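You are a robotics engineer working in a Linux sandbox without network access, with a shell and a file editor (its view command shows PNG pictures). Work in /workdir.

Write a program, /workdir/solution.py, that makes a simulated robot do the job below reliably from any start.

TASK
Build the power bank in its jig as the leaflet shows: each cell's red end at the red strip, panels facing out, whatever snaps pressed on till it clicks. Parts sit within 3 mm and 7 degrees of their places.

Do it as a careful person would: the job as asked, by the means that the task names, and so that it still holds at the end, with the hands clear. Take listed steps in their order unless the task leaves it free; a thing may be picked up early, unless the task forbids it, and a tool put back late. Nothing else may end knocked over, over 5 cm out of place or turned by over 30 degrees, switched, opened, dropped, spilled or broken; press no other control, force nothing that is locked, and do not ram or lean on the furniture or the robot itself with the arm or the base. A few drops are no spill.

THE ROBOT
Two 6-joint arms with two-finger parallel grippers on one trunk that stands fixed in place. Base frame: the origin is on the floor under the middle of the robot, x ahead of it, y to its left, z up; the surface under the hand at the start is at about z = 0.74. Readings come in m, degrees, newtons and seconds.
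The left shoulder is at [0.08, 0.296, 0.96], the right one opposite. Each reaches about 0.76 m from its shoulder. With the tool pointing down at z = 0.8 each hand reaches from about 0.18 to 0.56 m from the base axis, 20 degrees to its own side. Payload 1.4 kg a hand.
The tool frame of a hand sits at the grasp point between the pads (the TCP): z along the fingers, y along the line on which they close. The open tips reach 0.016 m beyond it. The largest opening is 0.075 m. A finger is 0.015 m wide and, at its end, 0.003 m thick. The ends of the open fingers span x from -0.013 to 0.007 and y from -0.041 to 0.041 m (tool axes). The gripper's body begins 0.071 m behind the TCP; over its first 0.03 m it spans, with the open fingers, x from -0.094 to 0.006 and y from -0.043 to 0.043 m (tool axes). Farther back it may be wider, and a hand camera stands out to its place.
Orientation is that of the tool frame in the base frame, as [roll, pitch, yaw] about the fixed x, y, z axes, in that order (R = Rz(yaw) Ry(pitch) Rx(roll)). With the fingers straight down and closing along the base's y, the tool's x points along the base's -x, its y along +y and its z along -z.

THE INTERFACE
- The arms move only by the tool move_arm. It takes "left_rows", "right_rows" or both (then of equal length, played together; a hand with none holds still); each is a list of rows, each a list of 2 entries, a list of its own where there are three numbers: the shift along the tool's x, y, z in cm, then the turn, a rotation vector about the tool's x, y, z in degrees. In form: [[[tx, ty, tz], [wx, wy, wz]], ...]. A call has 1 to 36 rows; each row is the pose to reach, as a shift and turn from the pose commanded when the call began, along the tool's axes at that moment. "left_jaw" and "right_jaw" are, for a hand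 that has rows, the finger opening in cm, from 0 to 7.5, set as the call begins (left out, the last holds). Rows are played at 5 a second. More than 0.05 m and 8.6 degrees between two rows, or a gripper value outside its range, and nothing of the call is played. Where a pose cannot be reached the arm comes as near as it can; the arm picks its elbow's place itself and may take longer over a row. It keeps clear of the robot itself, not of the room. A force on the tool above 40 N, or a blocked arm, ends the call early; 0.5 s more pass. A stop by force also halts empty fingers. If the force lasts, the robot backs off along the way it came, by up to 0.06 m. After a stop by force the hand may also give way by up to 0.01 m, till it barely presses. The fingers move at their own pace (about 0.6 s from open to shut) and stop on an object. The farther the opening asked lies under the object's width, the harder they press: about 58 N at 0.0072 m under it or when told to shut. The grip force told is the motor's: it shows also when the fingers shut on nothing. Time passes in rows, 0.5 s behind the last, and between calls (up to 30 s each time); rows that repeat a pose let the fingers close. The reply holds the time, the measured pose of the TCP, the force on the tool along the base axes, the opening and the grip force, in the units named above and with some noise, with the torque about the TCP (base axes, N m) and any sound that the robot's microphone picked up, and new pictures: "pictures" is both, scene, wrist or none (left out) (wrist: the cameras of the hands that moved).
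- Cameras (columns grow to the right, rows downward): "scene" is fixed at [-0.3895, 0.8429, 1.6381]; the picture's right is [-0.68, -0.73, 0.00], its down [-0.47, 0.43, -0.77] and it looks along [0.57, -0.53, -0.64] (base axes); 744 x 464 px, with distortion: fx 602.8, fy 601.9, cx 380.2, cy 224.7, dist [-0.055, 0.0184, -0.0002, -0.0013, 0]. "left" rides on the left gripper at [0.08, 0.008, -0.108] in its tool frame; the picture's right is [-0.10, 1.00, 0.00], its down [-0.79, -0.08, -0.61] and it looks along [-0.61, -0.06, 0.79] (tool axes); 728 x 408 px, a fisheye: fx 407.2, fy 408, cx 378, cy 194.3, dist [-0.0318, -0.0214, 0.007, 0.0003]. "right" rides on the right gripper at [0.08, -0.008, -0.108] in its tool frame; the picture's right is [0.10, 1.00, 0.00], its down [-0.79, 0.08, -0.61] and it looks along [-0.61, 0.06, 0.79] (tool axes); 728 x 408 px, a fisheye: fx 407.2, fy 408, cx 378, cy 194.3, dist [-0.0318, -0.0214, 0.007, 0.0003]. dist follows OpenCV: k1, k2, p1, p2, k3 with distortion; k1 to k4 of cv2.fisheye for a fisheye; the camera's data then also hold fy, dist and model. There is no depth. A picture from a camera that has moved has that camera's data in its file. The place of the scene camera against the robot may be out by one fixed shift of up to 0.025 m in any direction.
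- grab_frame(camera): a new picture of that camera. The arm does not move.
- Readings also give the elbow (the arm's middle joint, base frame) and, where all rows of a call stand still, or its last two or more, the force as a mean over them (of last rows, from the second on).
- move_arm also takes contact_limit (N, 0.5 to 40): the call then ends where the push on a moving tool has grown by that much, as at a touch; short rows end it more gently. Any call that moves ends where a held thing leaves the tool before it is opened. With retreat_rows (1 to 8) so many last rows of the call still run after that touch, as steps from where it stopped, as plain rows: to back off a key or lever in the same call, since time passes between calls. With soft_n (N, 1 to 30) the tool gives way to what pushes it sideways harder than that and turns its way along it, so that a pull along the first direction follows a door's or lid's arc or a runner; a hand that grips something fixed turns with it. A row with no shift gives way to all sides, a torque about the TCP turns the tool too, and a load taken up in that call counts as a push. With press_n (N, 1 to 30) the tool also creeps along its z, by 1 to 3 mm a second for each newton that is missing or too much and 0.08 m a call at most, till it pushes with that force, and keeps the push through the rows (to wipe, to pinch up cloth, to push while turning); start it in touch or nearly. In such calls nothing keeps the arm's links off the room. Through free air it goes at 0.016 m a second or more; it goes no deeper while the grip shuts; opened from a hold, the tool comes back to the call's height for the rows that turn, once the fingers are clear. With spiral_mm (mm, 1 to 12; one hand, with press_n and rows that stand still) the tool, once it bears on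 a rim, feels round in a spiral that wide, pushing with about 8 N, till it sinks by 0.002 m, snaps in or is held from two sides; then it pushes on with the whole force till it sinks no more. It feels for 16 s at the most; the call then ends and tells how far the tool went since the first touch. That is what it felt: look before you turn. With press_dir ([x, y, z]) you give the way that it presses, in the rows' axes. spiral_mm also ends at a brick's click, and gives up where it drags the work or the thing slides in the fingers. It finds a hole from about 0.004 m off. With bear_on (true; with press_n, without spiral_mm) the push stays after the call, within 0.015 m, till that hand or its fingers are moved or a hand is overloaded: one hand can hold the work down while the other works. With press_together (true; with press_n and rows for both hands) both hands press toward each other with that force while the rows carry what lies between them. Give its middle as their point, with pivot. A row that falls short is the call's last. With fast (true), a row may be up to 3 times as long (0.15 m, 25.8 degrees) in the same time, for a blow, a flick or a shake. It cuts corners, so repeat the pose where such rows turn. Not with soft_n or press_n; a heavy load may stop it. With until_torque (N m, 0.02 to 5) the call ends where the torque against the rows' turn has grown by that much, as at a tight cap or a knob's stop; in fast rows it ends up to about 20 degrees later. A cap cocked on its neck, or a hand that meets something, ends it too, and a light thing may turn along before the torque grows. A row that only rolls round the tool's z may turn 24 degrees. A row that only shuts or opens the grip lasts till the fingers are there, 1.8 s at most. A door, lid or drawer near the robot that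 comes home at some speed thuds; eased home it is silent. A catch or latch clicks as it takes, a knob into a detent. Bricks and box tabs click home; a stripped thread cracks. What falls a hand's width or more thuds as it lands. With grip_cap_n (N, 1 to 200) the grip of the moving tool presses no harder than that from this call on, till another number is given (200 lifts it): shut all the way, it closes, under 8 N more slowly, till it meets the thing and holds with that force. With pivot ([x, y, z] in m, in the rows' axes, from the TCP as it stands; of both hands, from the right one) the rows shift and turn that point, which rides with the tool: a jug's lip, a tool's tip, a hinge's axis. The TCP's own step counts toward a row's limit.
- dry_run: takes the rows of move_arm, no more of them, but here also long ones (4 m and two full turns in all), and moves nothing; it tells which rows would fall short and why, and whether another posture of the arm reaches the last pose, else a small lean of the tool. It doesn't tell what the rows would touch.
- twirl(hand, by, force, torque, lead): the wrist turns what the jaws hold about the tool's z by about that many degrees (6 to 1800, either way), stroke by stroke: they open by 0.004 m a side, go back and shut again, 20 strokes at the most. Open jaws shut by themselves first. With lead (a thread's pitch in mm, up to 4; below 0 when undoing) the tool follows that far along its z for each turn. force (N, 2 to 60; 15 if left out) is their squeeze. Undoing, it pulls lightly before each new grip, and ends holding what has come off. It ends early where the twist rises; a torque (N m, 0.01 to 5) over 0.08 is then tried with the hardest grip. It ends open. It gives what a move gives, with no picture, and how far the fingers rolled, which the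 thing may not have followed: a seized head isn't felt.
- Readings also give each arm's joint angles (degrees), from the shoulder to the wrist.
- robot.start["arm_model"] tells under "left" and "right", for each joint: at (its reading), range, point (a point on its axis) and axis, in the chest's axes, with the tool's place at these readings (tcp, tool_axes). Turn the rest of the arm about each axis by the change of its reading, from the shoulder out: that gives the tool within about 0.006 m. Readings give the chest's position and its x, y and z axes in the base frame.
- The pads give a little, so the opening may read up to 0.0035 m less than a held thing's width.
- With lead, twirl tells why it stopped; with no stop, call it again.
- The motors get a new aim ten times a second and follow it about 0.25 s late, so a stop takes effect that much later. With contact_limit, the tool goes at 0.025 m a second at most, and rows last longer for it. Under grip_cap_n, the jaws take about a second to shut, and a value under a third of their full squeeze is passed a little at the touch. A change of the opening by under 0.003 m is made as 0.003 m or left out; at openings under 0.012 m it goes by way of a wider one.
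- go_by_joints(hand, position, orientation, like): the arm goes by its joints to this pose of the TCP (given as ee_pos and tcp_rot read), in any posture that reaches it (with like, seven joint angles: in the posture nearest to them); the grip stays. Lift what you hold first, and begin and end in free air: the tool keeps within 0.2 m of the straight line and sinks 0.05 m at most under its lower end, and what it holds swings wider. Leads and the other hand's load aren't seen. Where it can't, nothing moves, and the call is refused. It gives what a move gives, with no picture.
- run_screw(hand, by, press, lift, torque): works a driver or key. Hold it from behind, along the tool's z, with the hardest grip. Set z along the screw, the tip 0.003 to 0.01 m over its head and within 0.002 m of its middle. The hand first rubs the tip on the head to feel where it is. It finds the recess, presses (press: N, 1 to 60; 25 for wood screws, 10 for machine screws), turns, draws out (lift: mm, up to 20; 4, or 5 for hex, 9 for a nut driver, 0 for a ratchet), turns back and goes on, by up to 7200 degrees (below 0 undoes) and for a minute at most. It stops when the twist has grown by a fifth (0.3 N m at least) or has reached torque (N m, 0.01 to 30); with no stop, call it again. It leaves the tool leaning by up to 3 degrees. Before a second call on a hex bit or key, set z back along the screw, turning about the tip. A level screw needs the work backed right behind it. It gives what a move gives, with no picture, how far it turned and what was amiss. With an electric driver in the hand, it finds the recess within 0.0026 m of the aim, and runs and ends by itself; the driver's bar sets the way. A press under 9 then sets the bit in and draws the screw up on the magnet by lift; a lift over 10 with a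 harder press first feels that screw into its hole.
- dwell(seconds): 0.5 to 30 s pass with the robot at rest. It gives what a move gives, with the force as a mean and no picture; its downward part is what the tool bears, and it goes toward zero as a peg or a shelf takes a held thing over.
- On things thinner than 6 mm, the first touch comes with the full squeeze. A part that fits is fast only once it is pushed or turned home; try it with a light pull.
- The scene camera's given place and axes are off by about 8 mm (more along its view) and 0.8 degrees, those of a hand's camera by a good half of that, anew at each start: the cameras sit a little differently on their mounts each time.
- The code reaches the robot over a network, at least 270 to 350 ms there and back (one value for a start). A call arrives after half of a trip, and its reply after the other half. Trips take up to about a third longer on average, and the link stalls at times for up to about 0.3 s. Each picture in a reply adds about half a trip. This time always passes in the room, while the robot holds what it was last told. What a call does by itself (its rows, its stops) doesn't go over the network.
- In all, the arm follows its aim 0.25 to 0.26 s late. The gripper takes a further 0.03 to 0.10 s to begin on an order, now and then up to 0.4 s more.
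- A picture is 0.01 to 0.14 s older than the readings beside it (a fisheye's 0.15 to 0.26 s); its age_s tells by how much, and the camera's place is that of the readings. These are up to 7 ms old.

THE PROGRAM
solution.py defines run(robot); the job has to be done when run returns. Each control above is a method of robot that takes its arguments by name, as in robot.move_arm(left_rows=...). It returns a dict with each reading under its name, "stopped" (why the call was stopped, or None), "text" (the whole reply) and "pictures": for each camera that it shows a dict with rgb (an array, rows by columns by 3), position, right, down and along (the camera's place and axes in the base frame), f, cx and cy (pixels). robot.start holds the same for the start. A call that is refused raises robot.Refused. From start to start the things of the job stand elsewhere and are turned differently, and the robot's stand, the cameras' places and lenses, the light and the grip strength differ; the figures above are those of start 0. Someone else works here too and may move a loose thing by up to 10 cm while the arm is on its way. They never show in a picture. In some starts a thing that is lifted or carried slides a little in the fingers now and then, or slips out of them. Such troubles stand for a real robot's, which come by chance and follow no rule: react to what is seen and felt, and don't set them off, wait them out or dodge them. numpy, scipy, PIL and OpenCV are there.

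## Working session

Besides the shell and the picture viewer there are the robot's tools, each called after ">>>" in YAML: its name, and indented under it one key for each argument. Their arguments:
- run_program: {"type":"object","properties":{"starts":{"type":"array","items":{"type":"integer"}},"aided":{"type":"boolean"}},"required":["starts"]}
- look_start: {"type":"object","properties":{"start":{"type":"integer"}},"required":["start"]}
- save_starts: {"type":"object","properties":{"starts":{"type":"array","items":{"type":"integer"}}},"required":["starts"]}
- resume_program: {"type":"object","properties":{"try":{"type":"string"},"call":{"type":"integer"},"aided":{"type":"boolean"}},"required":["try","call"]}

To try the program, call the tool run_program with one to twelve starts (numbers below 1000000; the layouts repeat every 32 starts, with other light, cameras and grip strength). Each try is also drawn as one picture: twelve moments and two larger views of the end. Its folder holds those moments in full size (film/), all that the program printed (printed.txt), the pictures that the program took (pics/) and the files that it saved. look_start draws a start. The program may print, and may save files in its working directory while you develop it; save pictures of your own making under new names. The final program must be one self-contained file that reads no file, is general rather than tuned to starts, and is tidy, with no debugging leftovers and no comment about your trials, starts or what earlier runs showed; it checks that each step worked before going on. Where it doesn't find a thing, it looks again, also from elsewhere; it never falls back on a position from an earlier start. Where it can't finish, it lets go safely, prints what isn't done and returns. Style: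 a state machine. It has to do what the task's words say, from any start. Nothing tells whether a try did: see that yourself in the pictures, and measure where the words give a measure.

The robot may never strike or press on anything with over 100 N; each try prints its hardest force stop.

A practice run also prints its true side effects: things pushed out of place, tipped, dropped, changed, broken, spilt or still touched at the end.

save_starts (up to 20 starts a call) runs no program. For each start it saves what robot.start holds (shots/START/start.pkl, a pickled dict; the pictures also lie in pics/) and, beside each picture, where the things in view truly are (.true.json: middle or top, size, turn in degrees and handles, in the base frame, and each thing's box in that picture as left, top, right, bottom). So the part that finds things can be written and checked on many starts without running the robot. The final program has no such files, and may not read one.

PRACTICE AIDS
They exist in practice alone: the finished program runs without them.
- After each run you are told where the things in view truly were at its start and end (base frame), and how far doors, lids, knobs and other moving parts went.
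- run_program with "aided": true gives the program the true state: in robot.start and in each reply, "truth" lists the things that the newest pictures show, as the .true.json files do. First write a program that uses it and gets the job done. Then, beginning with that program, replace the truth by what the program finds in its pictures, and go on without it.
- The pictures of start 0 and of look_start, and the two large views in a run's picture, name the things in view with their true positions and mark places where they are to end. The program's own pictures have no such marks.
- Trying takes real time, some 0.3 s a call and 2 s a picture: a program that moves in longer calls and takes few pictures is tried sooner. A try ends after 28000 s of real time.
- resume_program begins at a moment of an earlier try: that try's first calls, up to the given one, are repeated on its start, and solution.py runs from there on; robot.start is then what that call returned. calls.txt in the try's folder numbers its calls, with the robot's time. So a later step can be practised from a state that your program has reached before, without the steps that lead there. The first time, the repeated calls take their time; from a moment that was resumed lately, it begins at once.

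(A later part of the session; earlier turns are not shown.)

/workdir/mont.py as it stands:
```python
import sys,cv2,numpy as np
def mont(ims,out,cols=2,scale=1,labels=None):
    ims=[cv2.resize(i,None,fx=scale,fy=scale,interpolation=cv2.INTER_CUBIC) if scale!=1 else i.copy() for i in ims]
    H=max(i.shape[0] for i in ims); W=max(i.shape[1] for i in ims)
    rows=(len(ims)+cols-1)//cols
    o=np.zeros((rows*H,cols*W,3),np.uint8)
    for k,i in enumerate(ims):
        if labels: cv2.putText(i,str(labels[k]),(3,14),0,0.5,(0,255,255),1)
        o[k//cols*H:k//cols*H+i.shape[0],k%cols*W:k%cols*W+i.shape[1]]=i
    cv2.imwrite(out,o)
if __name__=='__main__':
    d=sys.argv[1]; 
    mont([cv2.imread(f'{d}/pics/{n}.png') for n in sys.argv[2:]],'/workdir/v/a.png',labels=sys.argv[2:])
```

```bash
cd /workdir; grep -v "fit \|settle" runs/017_start3/trace.txt | cut -c1-150 | head -90
```

```text
[14] overview 419.1 -10.1 740.0 trays 2 missing [] 37s
[14] CHOOSE circuit board right cost 1.1 final roll 0 pitch 0 at 9 0 14 open 47.4 t=36 0s
[15]   reexamine 0.52 0.76 d -1.1 0.2 1.0 0.6 -0.4 0.1 
[15]   reexamine 0.52 0.76 d -1.1 0.2 1.1 0.7 -0.5 0.1 
[15] inspect circuit board right cost 1.1 final roll 0 pitch 0 at 9 0 14 open 47.4 true 436 -344 761 y-96 t0 (est 435.2 -344.4 760.9) 1s
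[20]   grip 0.0 -> 32.5 F 53.4
[22]   measure True -1.5 -0.3 21.1 0.3 true 422 -90 781 y-90 t1 (est 419.9 -88.8 779.0)
[25]   measure True -0.1 0.3 10.5 -0.2 true 422 -92 770 y-90 t0 (est 420.5 -90.2 768.7)
[26]   hop -0.2 0.5 3.0 -0.1 p=0.30 mean -0.4 -0.1 -0.4 0.0 F [-1.7, -0.3, 3.6]
[27]   hop -0.5 0.8 3.0 -0.2 p=0.15 mean -0.6 -0.2 -0.8 0.0 F [-0.7, -1.8, 3.9]
[28]   hop -0.8 -1.3 3.5 -0.1 p=0.00 mean -0.6 -0.2 -1.1 0.0 F [4.5, 2.5, 4.4]
[29]   hop 0.0 -0.6 3.1 -0.2 p=0.00 mean -0.8 -0.1 -1.1 0.0 F [-1.3, -1.1, 3.8]
[30]   hop -1.4 0.7 -1.3 -0.2 p=0.99 mean -1.4 0.3 -1.1 0.0 F [-1.0, -1.1, 2.9]
[33]   press False -0.6 -0.3 -2.2 -0.1
[34]   after press true 422 -91 758 y-90 t0 (est 420.5 -90.2 768.7)
[34] ** insert -> bring setbacks 0.5 true 422 -91 758 y-90 t0 (est 420.5 -90.2 768.7)
[35]   measure True -1.1 -0.1 19.0 0.2 true 422 -92 780 y-90 t0 (est 419.9 -90.2 777.2)
[37]   measure True 1.2 0.2 10.6 -0.2 true 422 -94 771 y-90 t1 (est 419.7 -91.7 768.7)
[38]   hop -2.3 -0.1 -2.5 0.0 p=0.99 mean -1.7 0.1 -1.2 0.0 F [0.3, 0.2, 1.6]
[41]   press False -1.3 -0.2 -3.9 0.1
[42]   after press true 422 -91 758 y-90 t0 (est 419.7 -91.7 768.7)
[42] ** insert -> bring setbacks 1.0 true 422 -91 758 y-90 t0 (est 419.7 -91.7 768.7)
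[43]   measure True -1.7 -0.2 23.4 0.3 true 421 -91 784 y-90 t1 (est 419.4 -89.9 781.4)
[45]   measure True 1.8 0.5 11.3 -0.5 true 422 -94 771 y-90 t1 (est 419.4 -92.2 769.6)
[46]   hop -3.1 0.8 -0.2 0.0 p=0.88 mean -1.8 0.2 -1.1 -0.1 F [-3.6, -3.0, 3.2]
[49]   press False -2.9 0.3 -1.7 0.3
[50]   after press true 422 -90 758 y-90 t0 (est 419.4 -92.2 769.6)
[50]   ACCEPT without click
[52]   grip 44.3 -> 44.4 F 0.0
[54]   peek true 420 -90 758 y-90 t0 (est 418.9 -90.4 758.3)
[54] DONE 7 left
[54] CHOOSE display right cost 2.6 final roll -2 pitch -42 at -10 0 11 open 41.0 t=166 0s
[56]   reexamine 0.40 0.86 d 0.0 0.0 0.0 0.0 0.0 0.0 
[56]   reexamine 0.40 0.86 d 0.0 0.0 0.0 0.0 0.0 0.0 
[57]   reexamine 0.42 0.76 d 0.0 0.0 0.0 0.0 0.0 0.0 
[57]   reexamine 0.42 0.76 d 0.0 0.0 0.0 0.0 0.0 0.0 
[57] ** inspect -> search setbacks 1 
[58] ** search -> choose setbacks 1 
[58] CHOOSE display right cost 0.7 final roll -1 pitch 14 at 3 -0 15 open 41.0 t=187 0s
[59]   reexamine 0.52 0.82 d 1.4 0.5 1.5 -0.8 1.4 0.3 
[59]   reexamine 0.52 0.82 d 1.5 0.5 1.6 -1.1 1.6 0.5 
[59] inspect display right cost 0.7 final roll 0 pitch 16 at 3 -0 15 open 41.0 true 301 -354 747 y71 t0 (est 300.2 -354.5 747.8) 0s
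[68]   grip 0.0 -> 26.0 F 53.8
[70]   measure True -16.0 -0.3 30.1 0.1 true 421 -79 781 y90 t1 (est 419.1 -65.9 791.4)
[74]   measure True -3.0 2.0 28.9 -0.2 true 423 -92 770 y90 t6 (est 421.8 -80.5 789.6)
[75]   hop -5.0 2.1 25.8 0.2 p=0.00 mean 0.0 -0.0 0.0 0.0 F [-0.8, 1.1, 14.3]
[76]   hop -4.7 2.2 26.0 0.2 p=0.00 mean 0.0 -0.0 0.0 0.0 F [-0.9, 1.9, 14.5]
[77]   hop -4.3 2.1 26.1 0.4 p=0.00 mean 0.0 -0.0 0.0 0.0 F [-1.7, 2.2, 14.9]
[78]   hop -4.0 2.3 26.4 0.5 p=0.00 mean 0.0 -0.0 0.0 0.0 F [0.8, 4.2, 16.1]
[79]   hop -3.5 2.5 26.8 0.7 p=0.00 mean 0.0 -0.0 0.0 0.0 F [-1.6, 3.2, 15.1]
[79] ** insert -> bring setbacks 1.5 true 424 -91 770 y90 t12 (est 421.8 -80.5 789.6)
[80]   measure True -6.5 0.1 35.4 -0.2 true 421 -96 771 y90 t15 (est 419.7 -75.8 796.6)
[84]   measure True -5.1 -0.4 30.3 0.2 true 422 -95 771 y90 t24 (est 420.3 -78.8 790.3)
[85]   hop -5.6 -0.3 29.9 0.4 p=0.00 mean 0.0 -0.0 0.0 0.0 F [-3.6, 2.0, 14.2]
[86]   hop -5.4 0.2 29.9 0.6 p=0.00 mean 0.0 -0.0 0.0 0.0 F [-2.5, 3.4, 15.5]
[87]   hop -4.9 0.7 30.0 0.9 p=0.00 mean 0.0 -0.0 0.0 0.0 F [-1.9, 4.3, 15.2]
[88]   hop -4.6 0.9 30.2 1.0 p=0.00 mean 0.0 -0.0 0.0 0.0 F [-3.0, 6.1, 15.2]
[89]   hop -3.9 1.0 30.3 1.0 p=0.00 mean 0.0 -0.0 0.0 0.0 F [-4.5, 3.3, 15.4]
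[89] ** insert -> bring setbacks 2.0 true 423 -95 771 y91 t22 (est 420.3 -78.8 790.3)
[90]   measure True 2.8 1.0 30.8 -0.5 true 423 -102 772 y90 t26 (est 421.3 -83.9 791.9)
[94]   measure True -3.5 0.7 33.4 -0.1 true 423 -102 772 y91 t27 (est 420.6 -77.1 793.6)
[95]   hop -3.2 1.2 31.9 0.6 p=0.00 mean 0.0 -0.0 0.0 0.0 F [-1.4, 2.6, 14.9]
[96]   hop -2.8 1.1 32.0 0.6 p=0.00 mean 0.0 -0.0 0.0 0.0 F [-0.7, 0.7, 14.9]
[97]   hop -2.6 1.0 31.8 0.6 p=0.00 mean 0.0 -0.0 0.0 0.0 F [-3.3, 0.5, 13.4]
[98]   hop -2.5 1.1 31.7 0.6 p=0.00 mean 0.0 -0.0 0.0 0.0 F [-1.6, 0.9, 13.9]
[99]   hop -2.1 1.2 32.0 0.7 p=0.00 mean 0.0 -0.0 0.0 0.0 F [-0.7, 2.5, 15.2]
[99] ** insert -> bring setbacks 2.5 true 424 -102 773 y91 t29 (est 420.6 -77.1 793.6)
[100]   measure True -9.6 -0.2 46.5 0.3 true 424 -105 773 y91 t28 (est 421.0 -73.3 806.8)
[104]   measure True -18.2 -0.8 43.7 1.6 true 424 -104 773 y91 t37 (est 421.2 -66.1 803.3)
[105]   hop -17.1 -0.5 43.0 1.7 p=0.00 mean 0.0 -0.0 0.0 0.0 F [-5.8, 5.8, 19.1]
[106]   hop 14.5 2.1 23.6 0.5 p=0.00 mean 0.0 -0.0 0.0 0.0 F [-2.6, 1.5, 10.2]
[107]   hop 13.0 2.4 22.8 0.5 p=0.00 mean 0.0 -0.0 0.0 0.0 F [-4.8, -2.3, 11.2]
[108]   hop 10.3 1.3 22.5 0.8 p=0.00 mean 0.0 -0.0 0.0 0.0 F [-3.1, -1.7, 11.1]
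[109]   hop 7.6 0.3 22.9 1.0 p=0.00 mean 0.0 -0.0 0.0 0.0 F [-2.5, -3.1, 12.3]
[109] ** insert -> bring setbacks 3.0 true 427 -137 757 y91 t44 (est 421.2 -66.1 803.3)
[110]   measure False 2.9 0.9 29.1 0.3 true 426 -129 759 y90 t40 (est 422.9 -86.8 788.7)
[111]   measure True 3.4 -71.8 34.3 -0.3 true 351 -125 766 y90 t39 (est 348.2 -82.9 797.0)
[116]   measure False -0.4 1.4 31.1 0.5 true 424 -120 765 y91 t40 (est 421.3 -79.3 793.7)
[117]   hop 1.4 0.6 29.7 1.0 p=0.00 mean 0.0 -0.0 0.0 0.0 F [-2.3, 0.3, 12.8]
[118]   hop 1.6 0.5 29.3 1.2 p=0.00 mean 0.0 -0.0 0.0 0.0 F [-1.6, 1.2, 12.4]
[119]   hop 2.2 0.5 28.5 1.3 p=0.00 mean 0.0 -0.0 0.0 0.0 F [-2.7, -1.4, 12.4]
[120]   hop 2.6 0.0 27.8 1.4 p=0.00 mean 0.0 -0.0 0.0 0.0 F [-4.1, -0.7, 11.5]
[121]   hop 2.5 0.3 27.4 1.4 p=0.00 mean 0.0 -0.0 0.0 0.0 F [-1.6, -0.9, 11.7]
[121] ** insert -> put_aside setbacks 4.5 true 424 -125 764 y92 t42 (est 421.3 -79.3 793.7)
[121] ** put_aside -> bring setbacks 4.5 true 424 -125 764 y92 t42 (est 421.3 -79.3 793.7)
[122]   measure True -3.6 -0.1 35.4 0.7 true 423 -120 767 y91 t39 (est 420.2 -79.2 796.6)
[126]   measure True -2.1 0.2 35.0 0.8 true 424 -122 767 y91 t40 (est 421.1 -80.4 795.2)
[127]   hop -0.7 0.2 34.0 1.2 p=0.00 mean 0.0 -0.0 0.0 0.0 F [-5.2, 0.4, 16.2]
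[128]   hop 1.3 0.8 33.9 1.3 p=0.00 mean 0.0 -0.0 0.0 0.0 F [-4.1, 0.9, 15.3]
[129]   hop 1.3 1.0 33.9 1.3 p=0.00 mean 0.0 -0.0 0.0 0.0 F [-3.6, 1.9, 14.6]
```

```bash
cd /workdir; python3 show.py crop=230,520,150,408 s=1.35 cols=4 017_start3:56,59,70,74 017_start18:60,68,72,76 017_start1:60,70,80,90; for s in 18 1 17; do echo == $s; grep -v "fit \|settle\|  hop" runs/017_start$s/trace.txt | cut -c1-130 | awk '/CHOOSE display/{c++} {print}' | head -42; done
```

```text
== 18
[14] overview 419.0 -10.0 740.0 trays 2 missing ['display'] 38s
[14] CHOOSE circuit board right cost 1.1 final roll 0 pitch 0 at 9 0 14 open 47.4 t=35 0s
[15]   reexamine 0.48 0.76 d -0.1 1.3 1.1 0.8 -0.4 0.3 
[15]   reexamine 0.48 0.76 d -0.0 1.3 1.1 0.8 -0.4 0.3 
[15] inspect circuit board right cost 1.1 final roll 0 pitch 0 at 9 0 14 open 47.4 true 403 -316 761 y-93 t0 (est 401.7 -315.3 761
[20]   grip 0.0 -> 40.6 F 53.2
[21]   grip 47.4 -> 47.6 F 0.0
[22] ** take -> choose setbacks 1 true 400 -316 761 y-93 t0 (est 401.7 -315.3 761.0)
[22] CHOOSE circuit board right cost 2.0 final roll 0 pitch -14 at 12 0 14 open 47.4 t=84 0s
[23]   reexamine 0.64 0.83 d -0.0 -3.4 0.0 0.4 0.1 -0.2 
[23] inspect circuit board right cost 2.0 final roll 1 pitch -14 at 12 0 14 open 47.4 true 400 -316 761 y-93 t0 (est 398.2 -315.0 
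[28]   grip 0.0 -> 37.9 F 53.1
[29]   grip 47.4 -> 48.0 F 0.4
[30] ** take -> choose setbacks 2 true 402 -316 761 y-92 t0 (est 398.2 -315.0 760.8)
[30] CHOOSE circuit board right cost 2.6 final roll -1 pitch 21 at 13 0 15 open 47.4 t=102 0s
[31]   reexamine 0.45 0.72 d -1.9 2.2 1.0 -0.1 -0.9 1.5 
[31]   reexamine 0.46 0.72 d -1.9 2.2 1.0 -0.2 -1.0 1.6 
[31] inspect circuit board right cost 2.6 final roll 0 pitch 20 at 13 0 15 open 47.4 true 402 -316 761 y-92 t0 (est 400.6 -313.1 7
[39]   grip 0.0 -> 32.3 F 53.0
[41]   measure True 2.0 3.1 22.4 -0.1 true 425 -93 780 y-90 t3 (est 421.9 -90.9 780.0)
[43]   measure True -0.5 0.7 10.5 0.1 true 423 -90 768 y-90 t2 (est 419.8 -88.3 768.4)
[47]   press False 1.2 1.8 -0.8 -0.1
[48]   after press true 423 -90 758 y-90 t0 (est 419.8 -88.3 768.4)
[48] ** insert -> bring setbacks 2.5 true 423 -90 758 y-90 t0 (est 419.8 -88.3 768.4)
[49]   measure True -1.1 1.0 19.7 -0.1 true 422 -91 777 y-90 t1 (est 419.4 -88.8 777.0)
[51]   measure True -1.6 -1.2 9.8 -0.2 true 420 -90 768 y-90 t1 (est 418.1 -89.3 767.9)
[57]   press False -1.2 0.4 -0.8 -0.2
[58]   after press true 422 -91 758 y-90 t0 (est 418.1 -89.3 767.9)
[58] ** insert -> bring setbacks 3.0 true 422 -91 758 y-90 t0 (est 418.1 -89.3 767.9)
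[59]   measure True 0.1 -0.2 21.5 -0.1 true 421 -91 780 y-90 t0 (est 418.8 -90.2 779.3)
[61]   measure True -0.5 -0.4 10.6 -0.2 true 421 -91 769 y-90 t1 (est 418.9 -90.0 768.6)
[65]   press False -0.2 -0.1 -0.6 -0.0
[66]   after press true 421 -91 758 y-90 t1 (est 418.9 -90.0 768.6)
[66]   ACCEPT without click
[68]   grip 44.3 -> 44.2 F 0.0
[70]   peek true 424 -91 758 y-89 t0 (est 419.3 -90.6 758.0)
[70] DONE 7 left
[70] ** choose -> search setbacks 1 
[72] ** search -> choose setbacks 1 
[72] CHOOSE display right cost 6.9 DETOUR roll 1 pitch 31 at 11 -0 -10 open 41.0 t=209 3s
[74]   reexamine 0.25 0.69 d 0.0 0.0 0.0 0.0 0.0 0.0 
[74]   reexamine 0.39 0.69 d 0.0 0.0 0.0 0.0 0.0 0.0 
== 1
[14] overview 469.4 90.0 740.0 trays 2 missing [] 37s
[14] CHOOSE circuit board right cost 1.1 final roll 0 pitch 7 at 10 0 14 open 47.4 t=35 0s
[15]   reexamine 0.39 0.75 d 0.0 0.0 0.0 0.0 0.0 0.0 
[15]   reexamine 0.40 0.75 d 0.0 0.0 0.0 0.0 0.0 0.0 
[16]   reexamine 0.65 0.78 d 0.9 1.5 -0.7 0.8 -0.2 -0.0 
[16] inspect circuit board right cost 1.1 final roll 0 pitch 6 at 10 0 14 open 47.4 true 368 -269 761 y-68 t0 (est 368.0 -269.4 76
[21]   grip 0.0 -> 40.9 F 58.1
[22]   grip 47.4 -> 47.9 F 0.0
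[23] ** take -> choose setbacks 1 true 365 -271 761 y-69 t0 (est 368.0 -269.4 760.4)
[23] CHOOSE circuit board right cost 3.6 final roll 0 pitch 6 at 10 0 14 open 47.4 t=94 0s
[24]   reexamine 0.38 0.75 d 0.0 0.0 0.0 0.0 0.0 0.0 
[24]   reexamine 0.39 0.75 d 0.0 0.0 0.0 0.0 0.0 0.0 
[25]   reexamine 0.66 0.78 d -0.0 -2.9 -0.5 0.1 -0.2 -0.9 
[25] inspect circuit board right cost 3.6 final roll 0 pitch 13 at 12 0 15 open 47.4 true 365 -271 761 y-69 t0 (est 364.7 -270.4 7
[31]   grip 0.0 -> 40.3 F 57.7
[32]   grip 47.4 -> 47.3 F 0.0
[33] ** take -> choose setbacks 2 true 361 -272 761 y-71 t0 (est 364.7 -270.4 760.3)
[33] CHOOSE circuit board right cost 3.8 final roll -1 pitch 14 at 0 -3 11 open 48.0 t=119 0s
[34]   reexamine 0.63 0.79 d -0.5 -4.0 0.7 0.4 -0.0 -1.2 
[34] inspect circuit board right cost 3.9 final roll -1 pitch 15 at 0 -3 11 open 48.0 true 361 -272 761 y-71 t0 (est 360.9 -271.2 
[40]   grip 0.0 -> 32.9 F 57.7
[42]   measure True 0.6 -0.0 23.9 -0.1 true 472 9 782 y-90 t1 (est 470.2 10.1 781.1)
[46]   measure True -0.6 1.5 9.3 -0.1 true 473 11 767 y-90 t1 (est 471.6 11.3 766.9)
[53]    !! stopped in row 9 (right hand): the arm was blocked (hand on something outside); the commanded pose is now the measured 
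[53] ** HALTED stopped in row 9 (right hand): the arm was blocked (hand on something outside); the commanded pose is now the measu
[53]   press False -0.7 -1.4 3.1 -0.2
[54]   after press true 471 10 762 y-90 t1 (est 471.6 11.3 766.9)
[54] ** insert -> bring setbacks 2.5 true 471 10 762 y-90 t1 (est 471.6 11.3 766.9)
[57]   measure True -0.3 0.5 21.3 0.4 true 471 10 780 y-90 t1 (est 470.0 10.9 778.6)
[61]   measure True 0.7 -1.0 8.7 -0.1 true 470 9 767 y-90 t1 (est 468.8 9.8 766.5)
[67]    !! stopped in row 9 (right hand): the arm was blocked (hand on something outside); the commanded pose is now the measured 
[67] ** HALTED stopped in row 9 (right hand): the arm was blocked (hand on something outside); the commanded pose is now the measu
[67]   press False -1.3 -0.0 2.6 0.6
[68]   after press true 472 10 762 y-89 t2 (est 468.8 9.8 766.5)
[68] ** insert -> bring setbacks 3.0 true 472 10 762 y-89 t2 (est 468.8 9.8 766.5)
[71]   measure False 0.3 -0.9 22.2 0.4 true 471 9 780 y-90 t1 (est 468.9 10.1 780.0)
[72]   measure False -0.9 -74.1 37.3 -0.1 true 397 11 796 y-90 t1 (est 395.7 11.2 795.0)
[73]   measure False 39.6 -72.3 37.1 -0.3 true 398 -29 795 y-90 t1 (est 397.5 -29.3 794.7)
[76]   measure True -0.1 -1.6 11.2 -0.2 true 471 10 770 y-90 t1 (est 470.2 9.9 768.8)
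[82]    !! stopped in row 8 (right hand): the arm was blocked (hand on something outside); the commanded pose is now the measured 
[82] ** HALTED stopped in row 8 (right hand): the arm was blocked (hand on something outside); the commanded pose is now the measu
[82]   press False -1.8 -2.6 3.0 -0.3
== 17
[14] overview 468.3 -10.1 740.0 trays 2 missing [] 31s
[14] CHOOSE circuit board right cost 1.1 final roll 0 pitch 0 at 9 0 14 open 47.4 t=36 0s
[15]   reexamine 0.51 0.77 d 0.5 -0.3 0.3 0.0 -0.8 -0.1 
[15]   reexamine 0.51 0.77 d 0.5 -0.3 0.3 0.0 -0.8 -0.1 
[15] inspect circuit board right cost 1.1 final roll 0 pitch -1 at 9 0 14 open 47.4 true 472 -308 761 y-90 t0 (est 470.9 -308.4 76
[23]   grip 0.0 -> 40.0 F 59.6
[24]   grip 47.4 -> 47.2 F 0.0
[25] ** take -> choose setbacks 1 true 465 -308 761 y-91 t0 (est 470.9 -308.4 760.8)
[25] CHOOSE circuit board right cost 1.3 final roll 0 pitch -6 at 10 0 14 open 47.4 t=88 0s
[26]   reexamine 0.61 0.83 d 0.2 -5.9 -0.9 0.3 0.3 -0.9 
[26] inspect circuit board right cost 1.3 final roll 0 pitch -7 at 10 0 14 open 47.4 true 465 -308 761 y-91 t0 (est 465.0 -308.5 7
[31]   grip 0.0 -> 32.4 F 59.9
[33]   measure True 1.6 0.6 23.6 -0.6 true 473 -92 782 y-91 t2 (est 470.2 -89.9 781.5)
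[35]   measure True -0.1 -0.5 11.7 -0.1 true 471 -90 770 y-90 t1 (est 469.2 -88.7 769.5)
[39]   press False 0.3 2.6 0.0 0.0
[40]   after press true 474 -88 758 y-90 t1 (est 469.2 -88.7 769.5)
[40] ** insert -> bring setbacks 1.5 true 474 -88 758 y-90 t1 (est 469.2 -88.7 769.5)
[41]   measure True -0.5 1.9 21.2 -0.0 true 473 -89 779 y-90 t1 (est 471.2 -88.5 778.8)
[44]   measure True -0.1 0.1 10.3 0.2 true 471 -90 768 y-90 t1 (est 469.6 -89.0 768.1)
[49] ** insert -> bring setbacks 2.0 true 471 -90 758 y-90 t1 (est 469.6 -89.0 768.1)
[50]   measure True -0.2 0.6 21.0 0.1 true 472 -90 779 y-90 t1 (est 469.6 -89.2 778.8)
[53]   measure True -0.2 0.0 9.2 0.2 true 471 -90 767 y-90 t1 (est 469.3 -89.3 766.8)
[58] ** insert -> bring setbacks 2.5 true 472 -89 758 y-90 t1 (est 469.3 -89.3 766.8)
[59]   measure True -0.5 -0.2 20.7 -0.1 true 471 -90 779 y-90 t1 (est 469.1 -89.4 778.7)
[62]   measure True -0.8 -0.2 10.3 0.4 true 471 -90 768 y-90 t1 (est 469.1 -89.3 768.3)
[67] ** insert -> bring setbacks 3.0 true 470 -91 758 y-90 t1 (est 469.1 -89.3 768.3)
[68]   measure True -0.0 0.5 20.2 -0.3 true 472 -91 778 y-91 t1 (est 469.5 -89.6 778.1)
[71]   measure True -0.3 -1.1 10.1 -0.1 true 470 -91 768 y-90 t1 (est 468.4 -90.0 767.9)
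[76] ** insert -> put_aside setbacks 4.5 true 470 -91 761 y-90 t2 (est 468.4 -90.0 767.9)
[76] ** put_aside -> put_down setbacks 4.5 true 470 -91 761 y-90 t2 (est 468.4 -90.0 767.9)
[80]   grip 44.4 -> 44.4 F 0.0
[81] CHOOSE circuit board left cost 2.3 final roll 1 pitch 27 at 4 0 15 open 47.4 t=230 0s
[83]   reexamine 0.59 0.75 d 0.8 -0.6 -1.3 -1.1 -0.5 -0.3 
[83]   reexamine 0.59 0.75 d 0.8 -0.6 -1.4 -1.1 -0.5 -0.3 
[83] inspect circuit board left cost 2.3 final roll 0 pitch 28 at 4 0 15 open 47.4 true 328 -5 745 y-50 t0 (est 326.0 -5.0 744.7) 
[89]   grip 0.0 -> 32.2 F 60.3
[91]   measure True 1.5 2.1 24.4 -0.6 true 473 -92 783 y-91 t1 (est 471.6 -91.2 782.2)
[95]   measure True -0.7 2.6 10.4 -0.2 true 474 -89 769 y-90 t0 (est 470.8 -90.0 768.4)
[99]    !! stopped in row 9 (left hand): the arm was blocked; the commanded pose is now the measured one
[99] ** HALTED stopped in row 9 (left hand): the arm was blocked; the commanded pose is now the measured one
[99]   press False 0.1 0.9 -0.7 -0.0
[100]   after press true 471 -90 758 y-90 t0 (est 470.8 -90.0 768.4)
```

View /workdir/v/a.png

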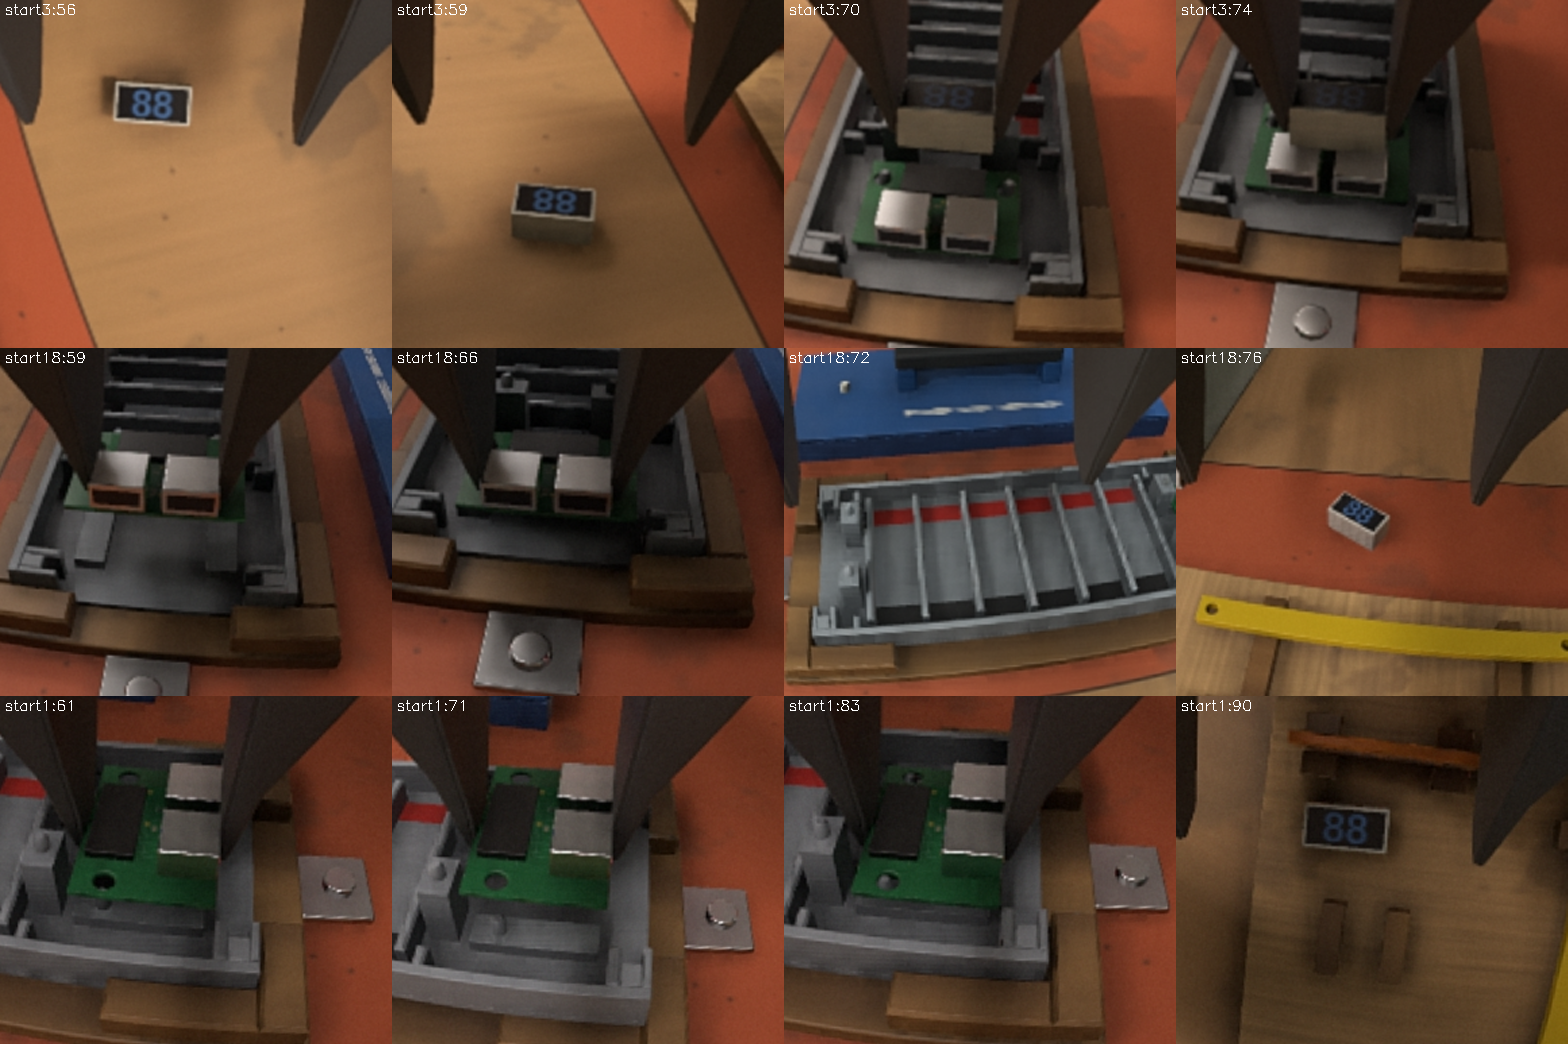

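```bash
cd /workdir; for s in 1 17; do echo == $s; grep -v "fit \|settle\|reexam" runs/017_start$s/trace.txt | cut -c1-118 | sed 's/ mean.*F/ F/' | awk '/CHOOSE display/{c++} c>0{print}' | head -$((s==1?100:30)); done
```

```text
== 1
[89] CHOOSE display right cost 3.8 final roll 2 pitch -38 at -9 0 8 open 41.0 t=244 0s
[91] ** inspect -> search setbacks 1 
[92] ** search -> choose setbacks 1 
[92] CHOOSE display right cost 0.7 final roll -1 pitch 13 at 3 -0 15 open 41.0 t=259 0s
[94] inspect display right cost 0.7 final roll -1 pitch 13 at 3 -0 15 open 41.0 true 344 -237 755 y-66 t0 (est 342.9 -
[98]   grip 0.0 -> 25.9 F 58.3
[100]   measure True -6.7 -1.0 28.0 0.2 true 471 20 783 y-90 t3 (est 468.8 26.3 789.0)
[103]   measure True -0.9 0.7 9.3 -0.1 true 472 13 765 y-90 t1 (est 470.3 21.4 770.4)
[104]   hop -1.4 0.6 8.5 -0.0 p=0.00 F [-0.2, 0.2, 4.4]
[105]   hop 0.2 1.1 8.5 -0.1 p=0.00 F [2.5, 3.0, 6.7]
[106]   hop 1.5 1.5 8.3 0.0 p=0.00 F [5.9, 3.6, 7.6]
[107]   hop 1.8 1.1 8.3 0.0 p=0.01 F [3.8, 1.6, 6.1]
[108]   hop 2.3 1.6 8.2 0.1 p=0.00 F [3.6, 3.6, 6.7]
[108] ** insert -> bring setbacks 1.5 true 472 11 765 y-90 t3 (est 470.3 21.4 770.4)
[109]   measure True -1.6 1.2 21.2 -0.2 true 472 11 777 y-90 t3 (est 470.4 21.2 782.4)
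[111]   measure True 7.3 1.2 5.1 0.0 true 472 11 766 y-90 t4 (est 470.6 12.2 766.5)
[112]   hop 4.2 -1.2 2.3 -0.0 p=0.97 F [2.1, 1.7, 5.1]
[115]    !! stopped in row 9 (right hand): the arm was blocked; the commanded pose is now the measured one
[115] ** HALTED stopped in row 9 (right hand): the arm was blocked; the commanded pose is now the measured one
[115]   press False 4.9 -2.2 2.7 0.4
[116]   after press true 469 14 764 y-90 t2 (est 470.6 12.2 766.5)
[116] ** insert -> bring setbacks 2.0 true 469 14 764 y-90 t2 (est 470.6 12.2 766.5)
[119]   measure True -0.6 1.7 22.9 0.3 true 473 20 783 y-90 t2 (est 472.2 18.3 784.2)
[121]   measure True 1.7 1.2 9.2 -0.2 true 472 18 769 y-90 t2 (est 470.5 17.8 770.5)
[122]   hop 6.3 -2.3 3.9 0.1 p=0.84 F [-1.3, -1.8, 6.7]
[125]    !! stopped in row 8 (right hand): the arm was blocked; the commanded pose is now the measured one
[125] ** HALTED stopped in row 8 (right hand): the arm was blocked; the commanded pose is now the measured one
[125]   press False 7.5 -4.9 5.0 0.1
[126]   after press true 466 13 765 y-90 t3 (est 470.5 17.8 770.5)
[126]   ACCEPT without click
[128]   grip 37.9 -> 37.8 F 0.0
[132]   peek true 466 16 763 y-93 t15 (est 469.3 19.4 761.3)
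[132] DONE 6 left
[132] CHOOSE lamp panel left cost 0.2 final roll -5 pitch 0 at 0 0 18 open 17.6 t=359 0s
[134] inspect lamp panel left cost 0.1 final roll -9 pitch 0 at 0 0 18 open 17.6 true 326 -162 760 y-68 t0 (est 323.5 
[143]   grip 0.0 -> 2.8 F 58.2
[145]   measure True -0.4 0.1 29.1 0.2 true 472 193 789 y-90 t1 (est 470.8 193.8 790.0)
[149]   measure True -1.2 -2.4 13.9 -0.2 true 471 193 774 y-91 t1 (est 468.8 194.2 775.1)
[150]   hop -1.0 0.9 10.6 -0.1 p=0.00 F [1.5, 0.6, 5.8]
[151]   hop 0.8 0.8 10.6 -0.2 p=0.00 F [-0.3, -0.1, 5.3]
[152]   hop 0.9 -0.6 2.0 -0.2 p=0.99 F [3.1, -1.2, 3.2]
[155]   press False 0.8 -1.6 1.2 -0.3
[156]   after press true 471 192 761 y-90 t0 (est 468.8 194.2 775.1)
[158]   grip 14.8 -> 15.0 F 0.1
[160]   check 0.84 0.76 d 0.0 -1.4 3.6 0.9 -0.5 0.0 true 471 192 761 y-90 t0 (est 469.5 192.4 764.5)
[161]   check 0.80 0.75 d 0.4 -1.3 1.6 0.3 -1.6 0.0 true 471 192 761 y-90 t0 (est 470.4 192.9 762.8)
[161] DONE 5 left
[161] CHOOSE port panel right cost 0.4 final roll 0 pitch 7 at 0 -1 18 open 17.6 t=429 0s
[163] inspect port panel right cost 0.4 final roll -1 pitch 7 at 0 -1 18 open 17.6 true 344 -209 760 y-68 t0 (est 343.
[167]   grip 0.0 -> 2.8 F 58.1
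[169]   measure True -1.1 1.6 29.2 -0.3 true 472 -13 791 y-90 t0 (est 472.5 -12.5 790.0)
[173]   measure True 0.8 -1.9 13.9 -0.1 true 470 -15 775 y-90 t0 (est 469.2 -14.7 774.8)
[174]   hop 0.4 -0.8 11.8 -0.0 p=0.01 F [5.1, 2.3, 6.2]
[175]   hop -0.9 1.8 12.0 -0.1 p=0.00 F [2.3, 0.6, 4.3]
[176]   hop 0.3 0.1 11.4 0.0 p=0.00 F [-1.3, -1.3, 3.3]
[177]   hop -1.7 1.3 12.5 -0.0 p=0.00 F [8.7, 5.5, 4.2]
[178]   hop 0.3 -2.2 11.1 -0.0 p=0.00 F [5.8, 2.6, 6.3]
[178] ** insert -> bring setbacks 0.5 true 470 -15 773 y-90 t1 (est 469.2 -14.7 774.8)
[179]   measure True 1.5 0.9 29.3 -0.7 true 473 -14 790 y-90 t1 (est 472.4 -13.8 789.8)
[182]   measure True 0.2 0.9 17.6 -0.5 true 473 -12 778 y-89 t1 (est 472.4 -11.8 778.2)
[183]   hop 0.0 -0.4 12.7 -0.1 p=0.00 F [0.9, 0.6, 5.8]
[184]   hop 0.8 -1.1 12.6 -0.1 p=0.00 F [-1.0, -0.9, 5.0]
[185]   hop -0.3 -0.1 12.5 -0.1 p=0.00 F [4.7, 3.1, 7.2]
[186]   hop 0.2 -2.2 12.7 -0.0 p=0.00 F [1.6, 0.6, 5.7]
[187]   hop -1.3 0.6 13.4 -0.1 p=0.00 F [7.6, 4.4, 4.9]
[187] ** insert -> bring setbacks 1.0 true 473 -11 774 y-89 t1 (est 472.4 -11.8 778.2)
[188]   measure True 0.5 -1.8 23.5 -0.3 true 470 -12 784 y-89 t1 (est 470.5 -12.8 784.1)
[192]   measure True -0.2 0.6 15.3 -0.1 true 473 -12 775 y-89 t1 (est 473.0 -12.6 775.9)
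[193]   hop 0.6 -1.3 12.9 -0.1 p=0.00 F [3.5, 1.6, 6.2]
[194]   hop -1.2 -0.1 13.2 -0.0 p=0.00 F [3.0, 1.7, 5.5]
[195]   hop 0.7 -2.1 12.4 -0.1 p=0.00 F [2.6, 0.5, 6.9]
[196]   hop -1.9 0.3 13.2 -0.0 p=0.00 F [-1.8, -0.7, 3.5]
[197]   hop 0.1 -2.6 12.7 -0.1 p=0.00 F [1.5, 0.1, 5.4]
[197] ** insert -> bring setbacks 1.5 true 471 -14 774 y-89 t1 (est 473.0 -12.6 775.9)
[198]   measure True 0.7 0.9 27.7 -0.2 true 473 -13 788 y-89 t1 (est 472.9 -13.2 788.4)
[201]   measure True 0.5 1.4 17.6 -0.3 true 474 -12 777 y-89 t1 (est 472.8 -12.0 778.2)
[202]   hop 0.8 -1.4 13.3 -0.3 p=0.00 F [-2.2, -2.6, 5.1]
[203]   hop -0.2 -1.9 13.1 -0.1 p=0.00 F [-3.4, -3.3, 6.0]
[204]   hop -0.7 -0.3 13.7 -0.1 p=0.00 F [5.6, 3.2, 6.5]
[205]   hop -0.4 -1.5 13.3 -0.0 p=0.00 F [6.1, 2.9, 7.0]
[206]   hop -0.1 0.6 13.6 -0.1 p=0.00 F [4.6, 2.3, 7.3]
[206] ** insert -> bring setbacks 2.0 true 473 -12 774 y-88 t1 (est 472.8 -12.0 778.2)
[207]   measure True 1.2 -0.9 26.8 -0.0 true 472 -13 787 y-88 t1 (est 471.0 -12.9 787.5)
[209]   measure True 0.4 0.5 18.6 -0.1 true 473 -12 778 y-88 t1 (est 472.4 -11.9 779.2)
[210]   hop 2.6 -0.5 13.5 -0.1 p=0.00 F [6.3, 3.8, 7.4]
[211]   hop 0.1 1.1 13.6 -0.1 p=0.00 F [3.8, 2.3, 6.3]
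[212]   hop 1.7 0.3 13.3 -0.1 p=0.00 F [5.5, 3.0, 8.0]
[213]   hop 1.9 -3.3 12.7 -0.5 p=0.00 F [3.6, 0.9, 7.8]
[214]   hop 0.8 -0.3 13.3 -0.6 p=0.00 F [3.7, 2.4, 5.9]
[214] ** insert -> put_aside setbacks 3.5 true 473 -13 774 y-89 t1 (est 472.4 -11.9 779.2)
[214] ** put_aside -> bring setbacks 3.5 true 473 -13 774 y-89 t1 (est 472.4 -11.9 779.2)
[215]   measure True 1.2 -0.1 26.1 -0.4 true 473 -13 785 y-89 t1 (est 471.6 -12.6 786.8)
[219]   measure True -0.4 1.2 17.5 -0.3 true 474 -11 777 y-89 t1 (est 472.6 -11.0 778.0)
[220]   hop 1.9 -2.6 13.8 -0.3 p=0.00 F [4.5, 1.9, 6.6]
[221]   hop -0.2 -0.8 14.5 0.0 p=0.00 F [3.1, 0.9, 4.9]
[222]   hop -0.9 -1.6 14.2 0.1 p=0.00 F [3.3, 0.9, 8.4]
[223]   hop 0.2 -3.6 14.1 -0.3 p=0.00 F [6.8, 3.3, 7.2]
[224]   hop -3.9 -1.7 15.2 -0.4 p=0.00 F [-5.7, -3.7, 6.6]
[224] ** insert -> bring setbacks 4.0 true 471 -7 775 y-89 t1 (est 472.6 -11.0 778.0)
[225]   measure True -2.9 -0.8 27.8 0.0 true 472 -9 787 y-88 t1 (est 471.9 -10.1 788.4)
== 17
[131] CHOOSE display right cost 2.6 final roll 0 pitch -34 at 9 -0 8 open 41.0 t=343 0s
[133] inspect display right cost 3.2 final roll 2 pitch -34 at 11 -0 10 open 41.0 true 337 -338 747 y-177 t0 (est 336.
[139]   grip 0.0 -> 25.8 F 59.8
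[141]   measure True 2.9 6.8 22.4 -0.5 true 478 -86 781 y-91 t87 (est 475.3 -82.4 784.2)
[144]   measure True 1.6 -0.1 5.1 -0.3 true 471 -83 765 y-95 t84 (est 469.0 -80.5 766.8)
[145]   hop 0.2 3.3 5.1 -0.6 p=0.00 F [0.0, -0.1, 5.6]
[146]   hop 0.6 0.2 4.8 -0.8 p=0.01 F [-1.4, -0.7, 6.8]
[147]   hop 1.7 0.9 4.4 -0.8 p=0.02 F [-2.7, 0.6, 7.0]
[148]   hop 1.8 0.6 4.3 -0.9 p=0.01 F [-2.0, -0.9, 7.0]
[149]   hop 0.4 1.0 4.4 -0.9 p=0.00 F [-2.9, -0.6, 7.1]
[149] ** insert -> bring setbacks 0.5 true 471 -82 765 y-99 t85 (est 469.0 -80.5 766.8)
[150]   measure True -4.8 4.7 23.5 0.2 true 476 -80 779 y-96 t85 (est 474.6 -75.8 784.9)
[154]   measure True -1.8 4.1 12.9 -0.1 true 475 -84 766 y-77 t85 (est 473.6 -79.3 774.5)
[155]   hop -1.5 4.3 10.9 -0.5 p=0.00 F [-1.7, -1.1, 9.2]
[156]   hop -1.7 1.8 10.7 -0.3 p=0.00 F [-1.7, 0.7, 8.4]
[157]   hop 0.2 1.4 10.8 -0.5 p=0.00 F [-2.4, -0.5, 9.8]
[158]   hop -0.4 0.5 11.0 -0.4 p=0.00 F [-2.2, -0.2, 9.5]
[159]   hop -0.0 0.1 11.0 -0.3 p=0.00 F [-1.9, -0.4, 8.6]
[159] ** insert -> bring setbacks 1.0 true 471 -86 765 y-65 t85 (est 473.6 -79.3 774.5)
[160]   measure True -2.9 4.9 20.3 -0.1 true 476 -85 774 y-83 t85 (est 474.8 -79.8 781.7)
[164]   measure True -2.4 4.8 19.3 -0.1 true 476 -87 770 y-74 t83 (est 473.7 -78.5 780.3)
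[165]   hop -2.7 5.1 18.7 0.0 p=0.00 F [-2.2, -2.0, 8.4]
[166]   hop -2.0 3.0 19.2 0.1 p=0.00 F [-1.0, -1.9, 8.1]
[167]   hop -1.8 1.3 18.6 0.4 p=0.00 F [-6.8, -1.4, 9.3]
[168]   hop -0.8 0.5 18.9 0.4 p=0.00 F [-1.1, -1.1, 9.2]
[169]   hop -0.9 -0.2 19.1 0.3 p=0.00 F [-2.3, -1.9, 8.7]
[169] ** insert -> bring setbacks 1.5 true 471 -88 770 y-63 t83 (est 473.7 -78.5 780.3)
[170]   measure True 10.0 4.8 28.6 0.0 true 476 -89 771 y-82 t80 (est 474.0 -90.4 789.9)
[174]   measure True 1.7 8.4 21.5 -1.5 true 482 -80 766 y-73 t81 (est 477.8 -80.0 782.1)
[175]   hop 0.3 8.1 21.6 -1.3 p=0.00 F [-4.0, -5.7, 11.8]
```

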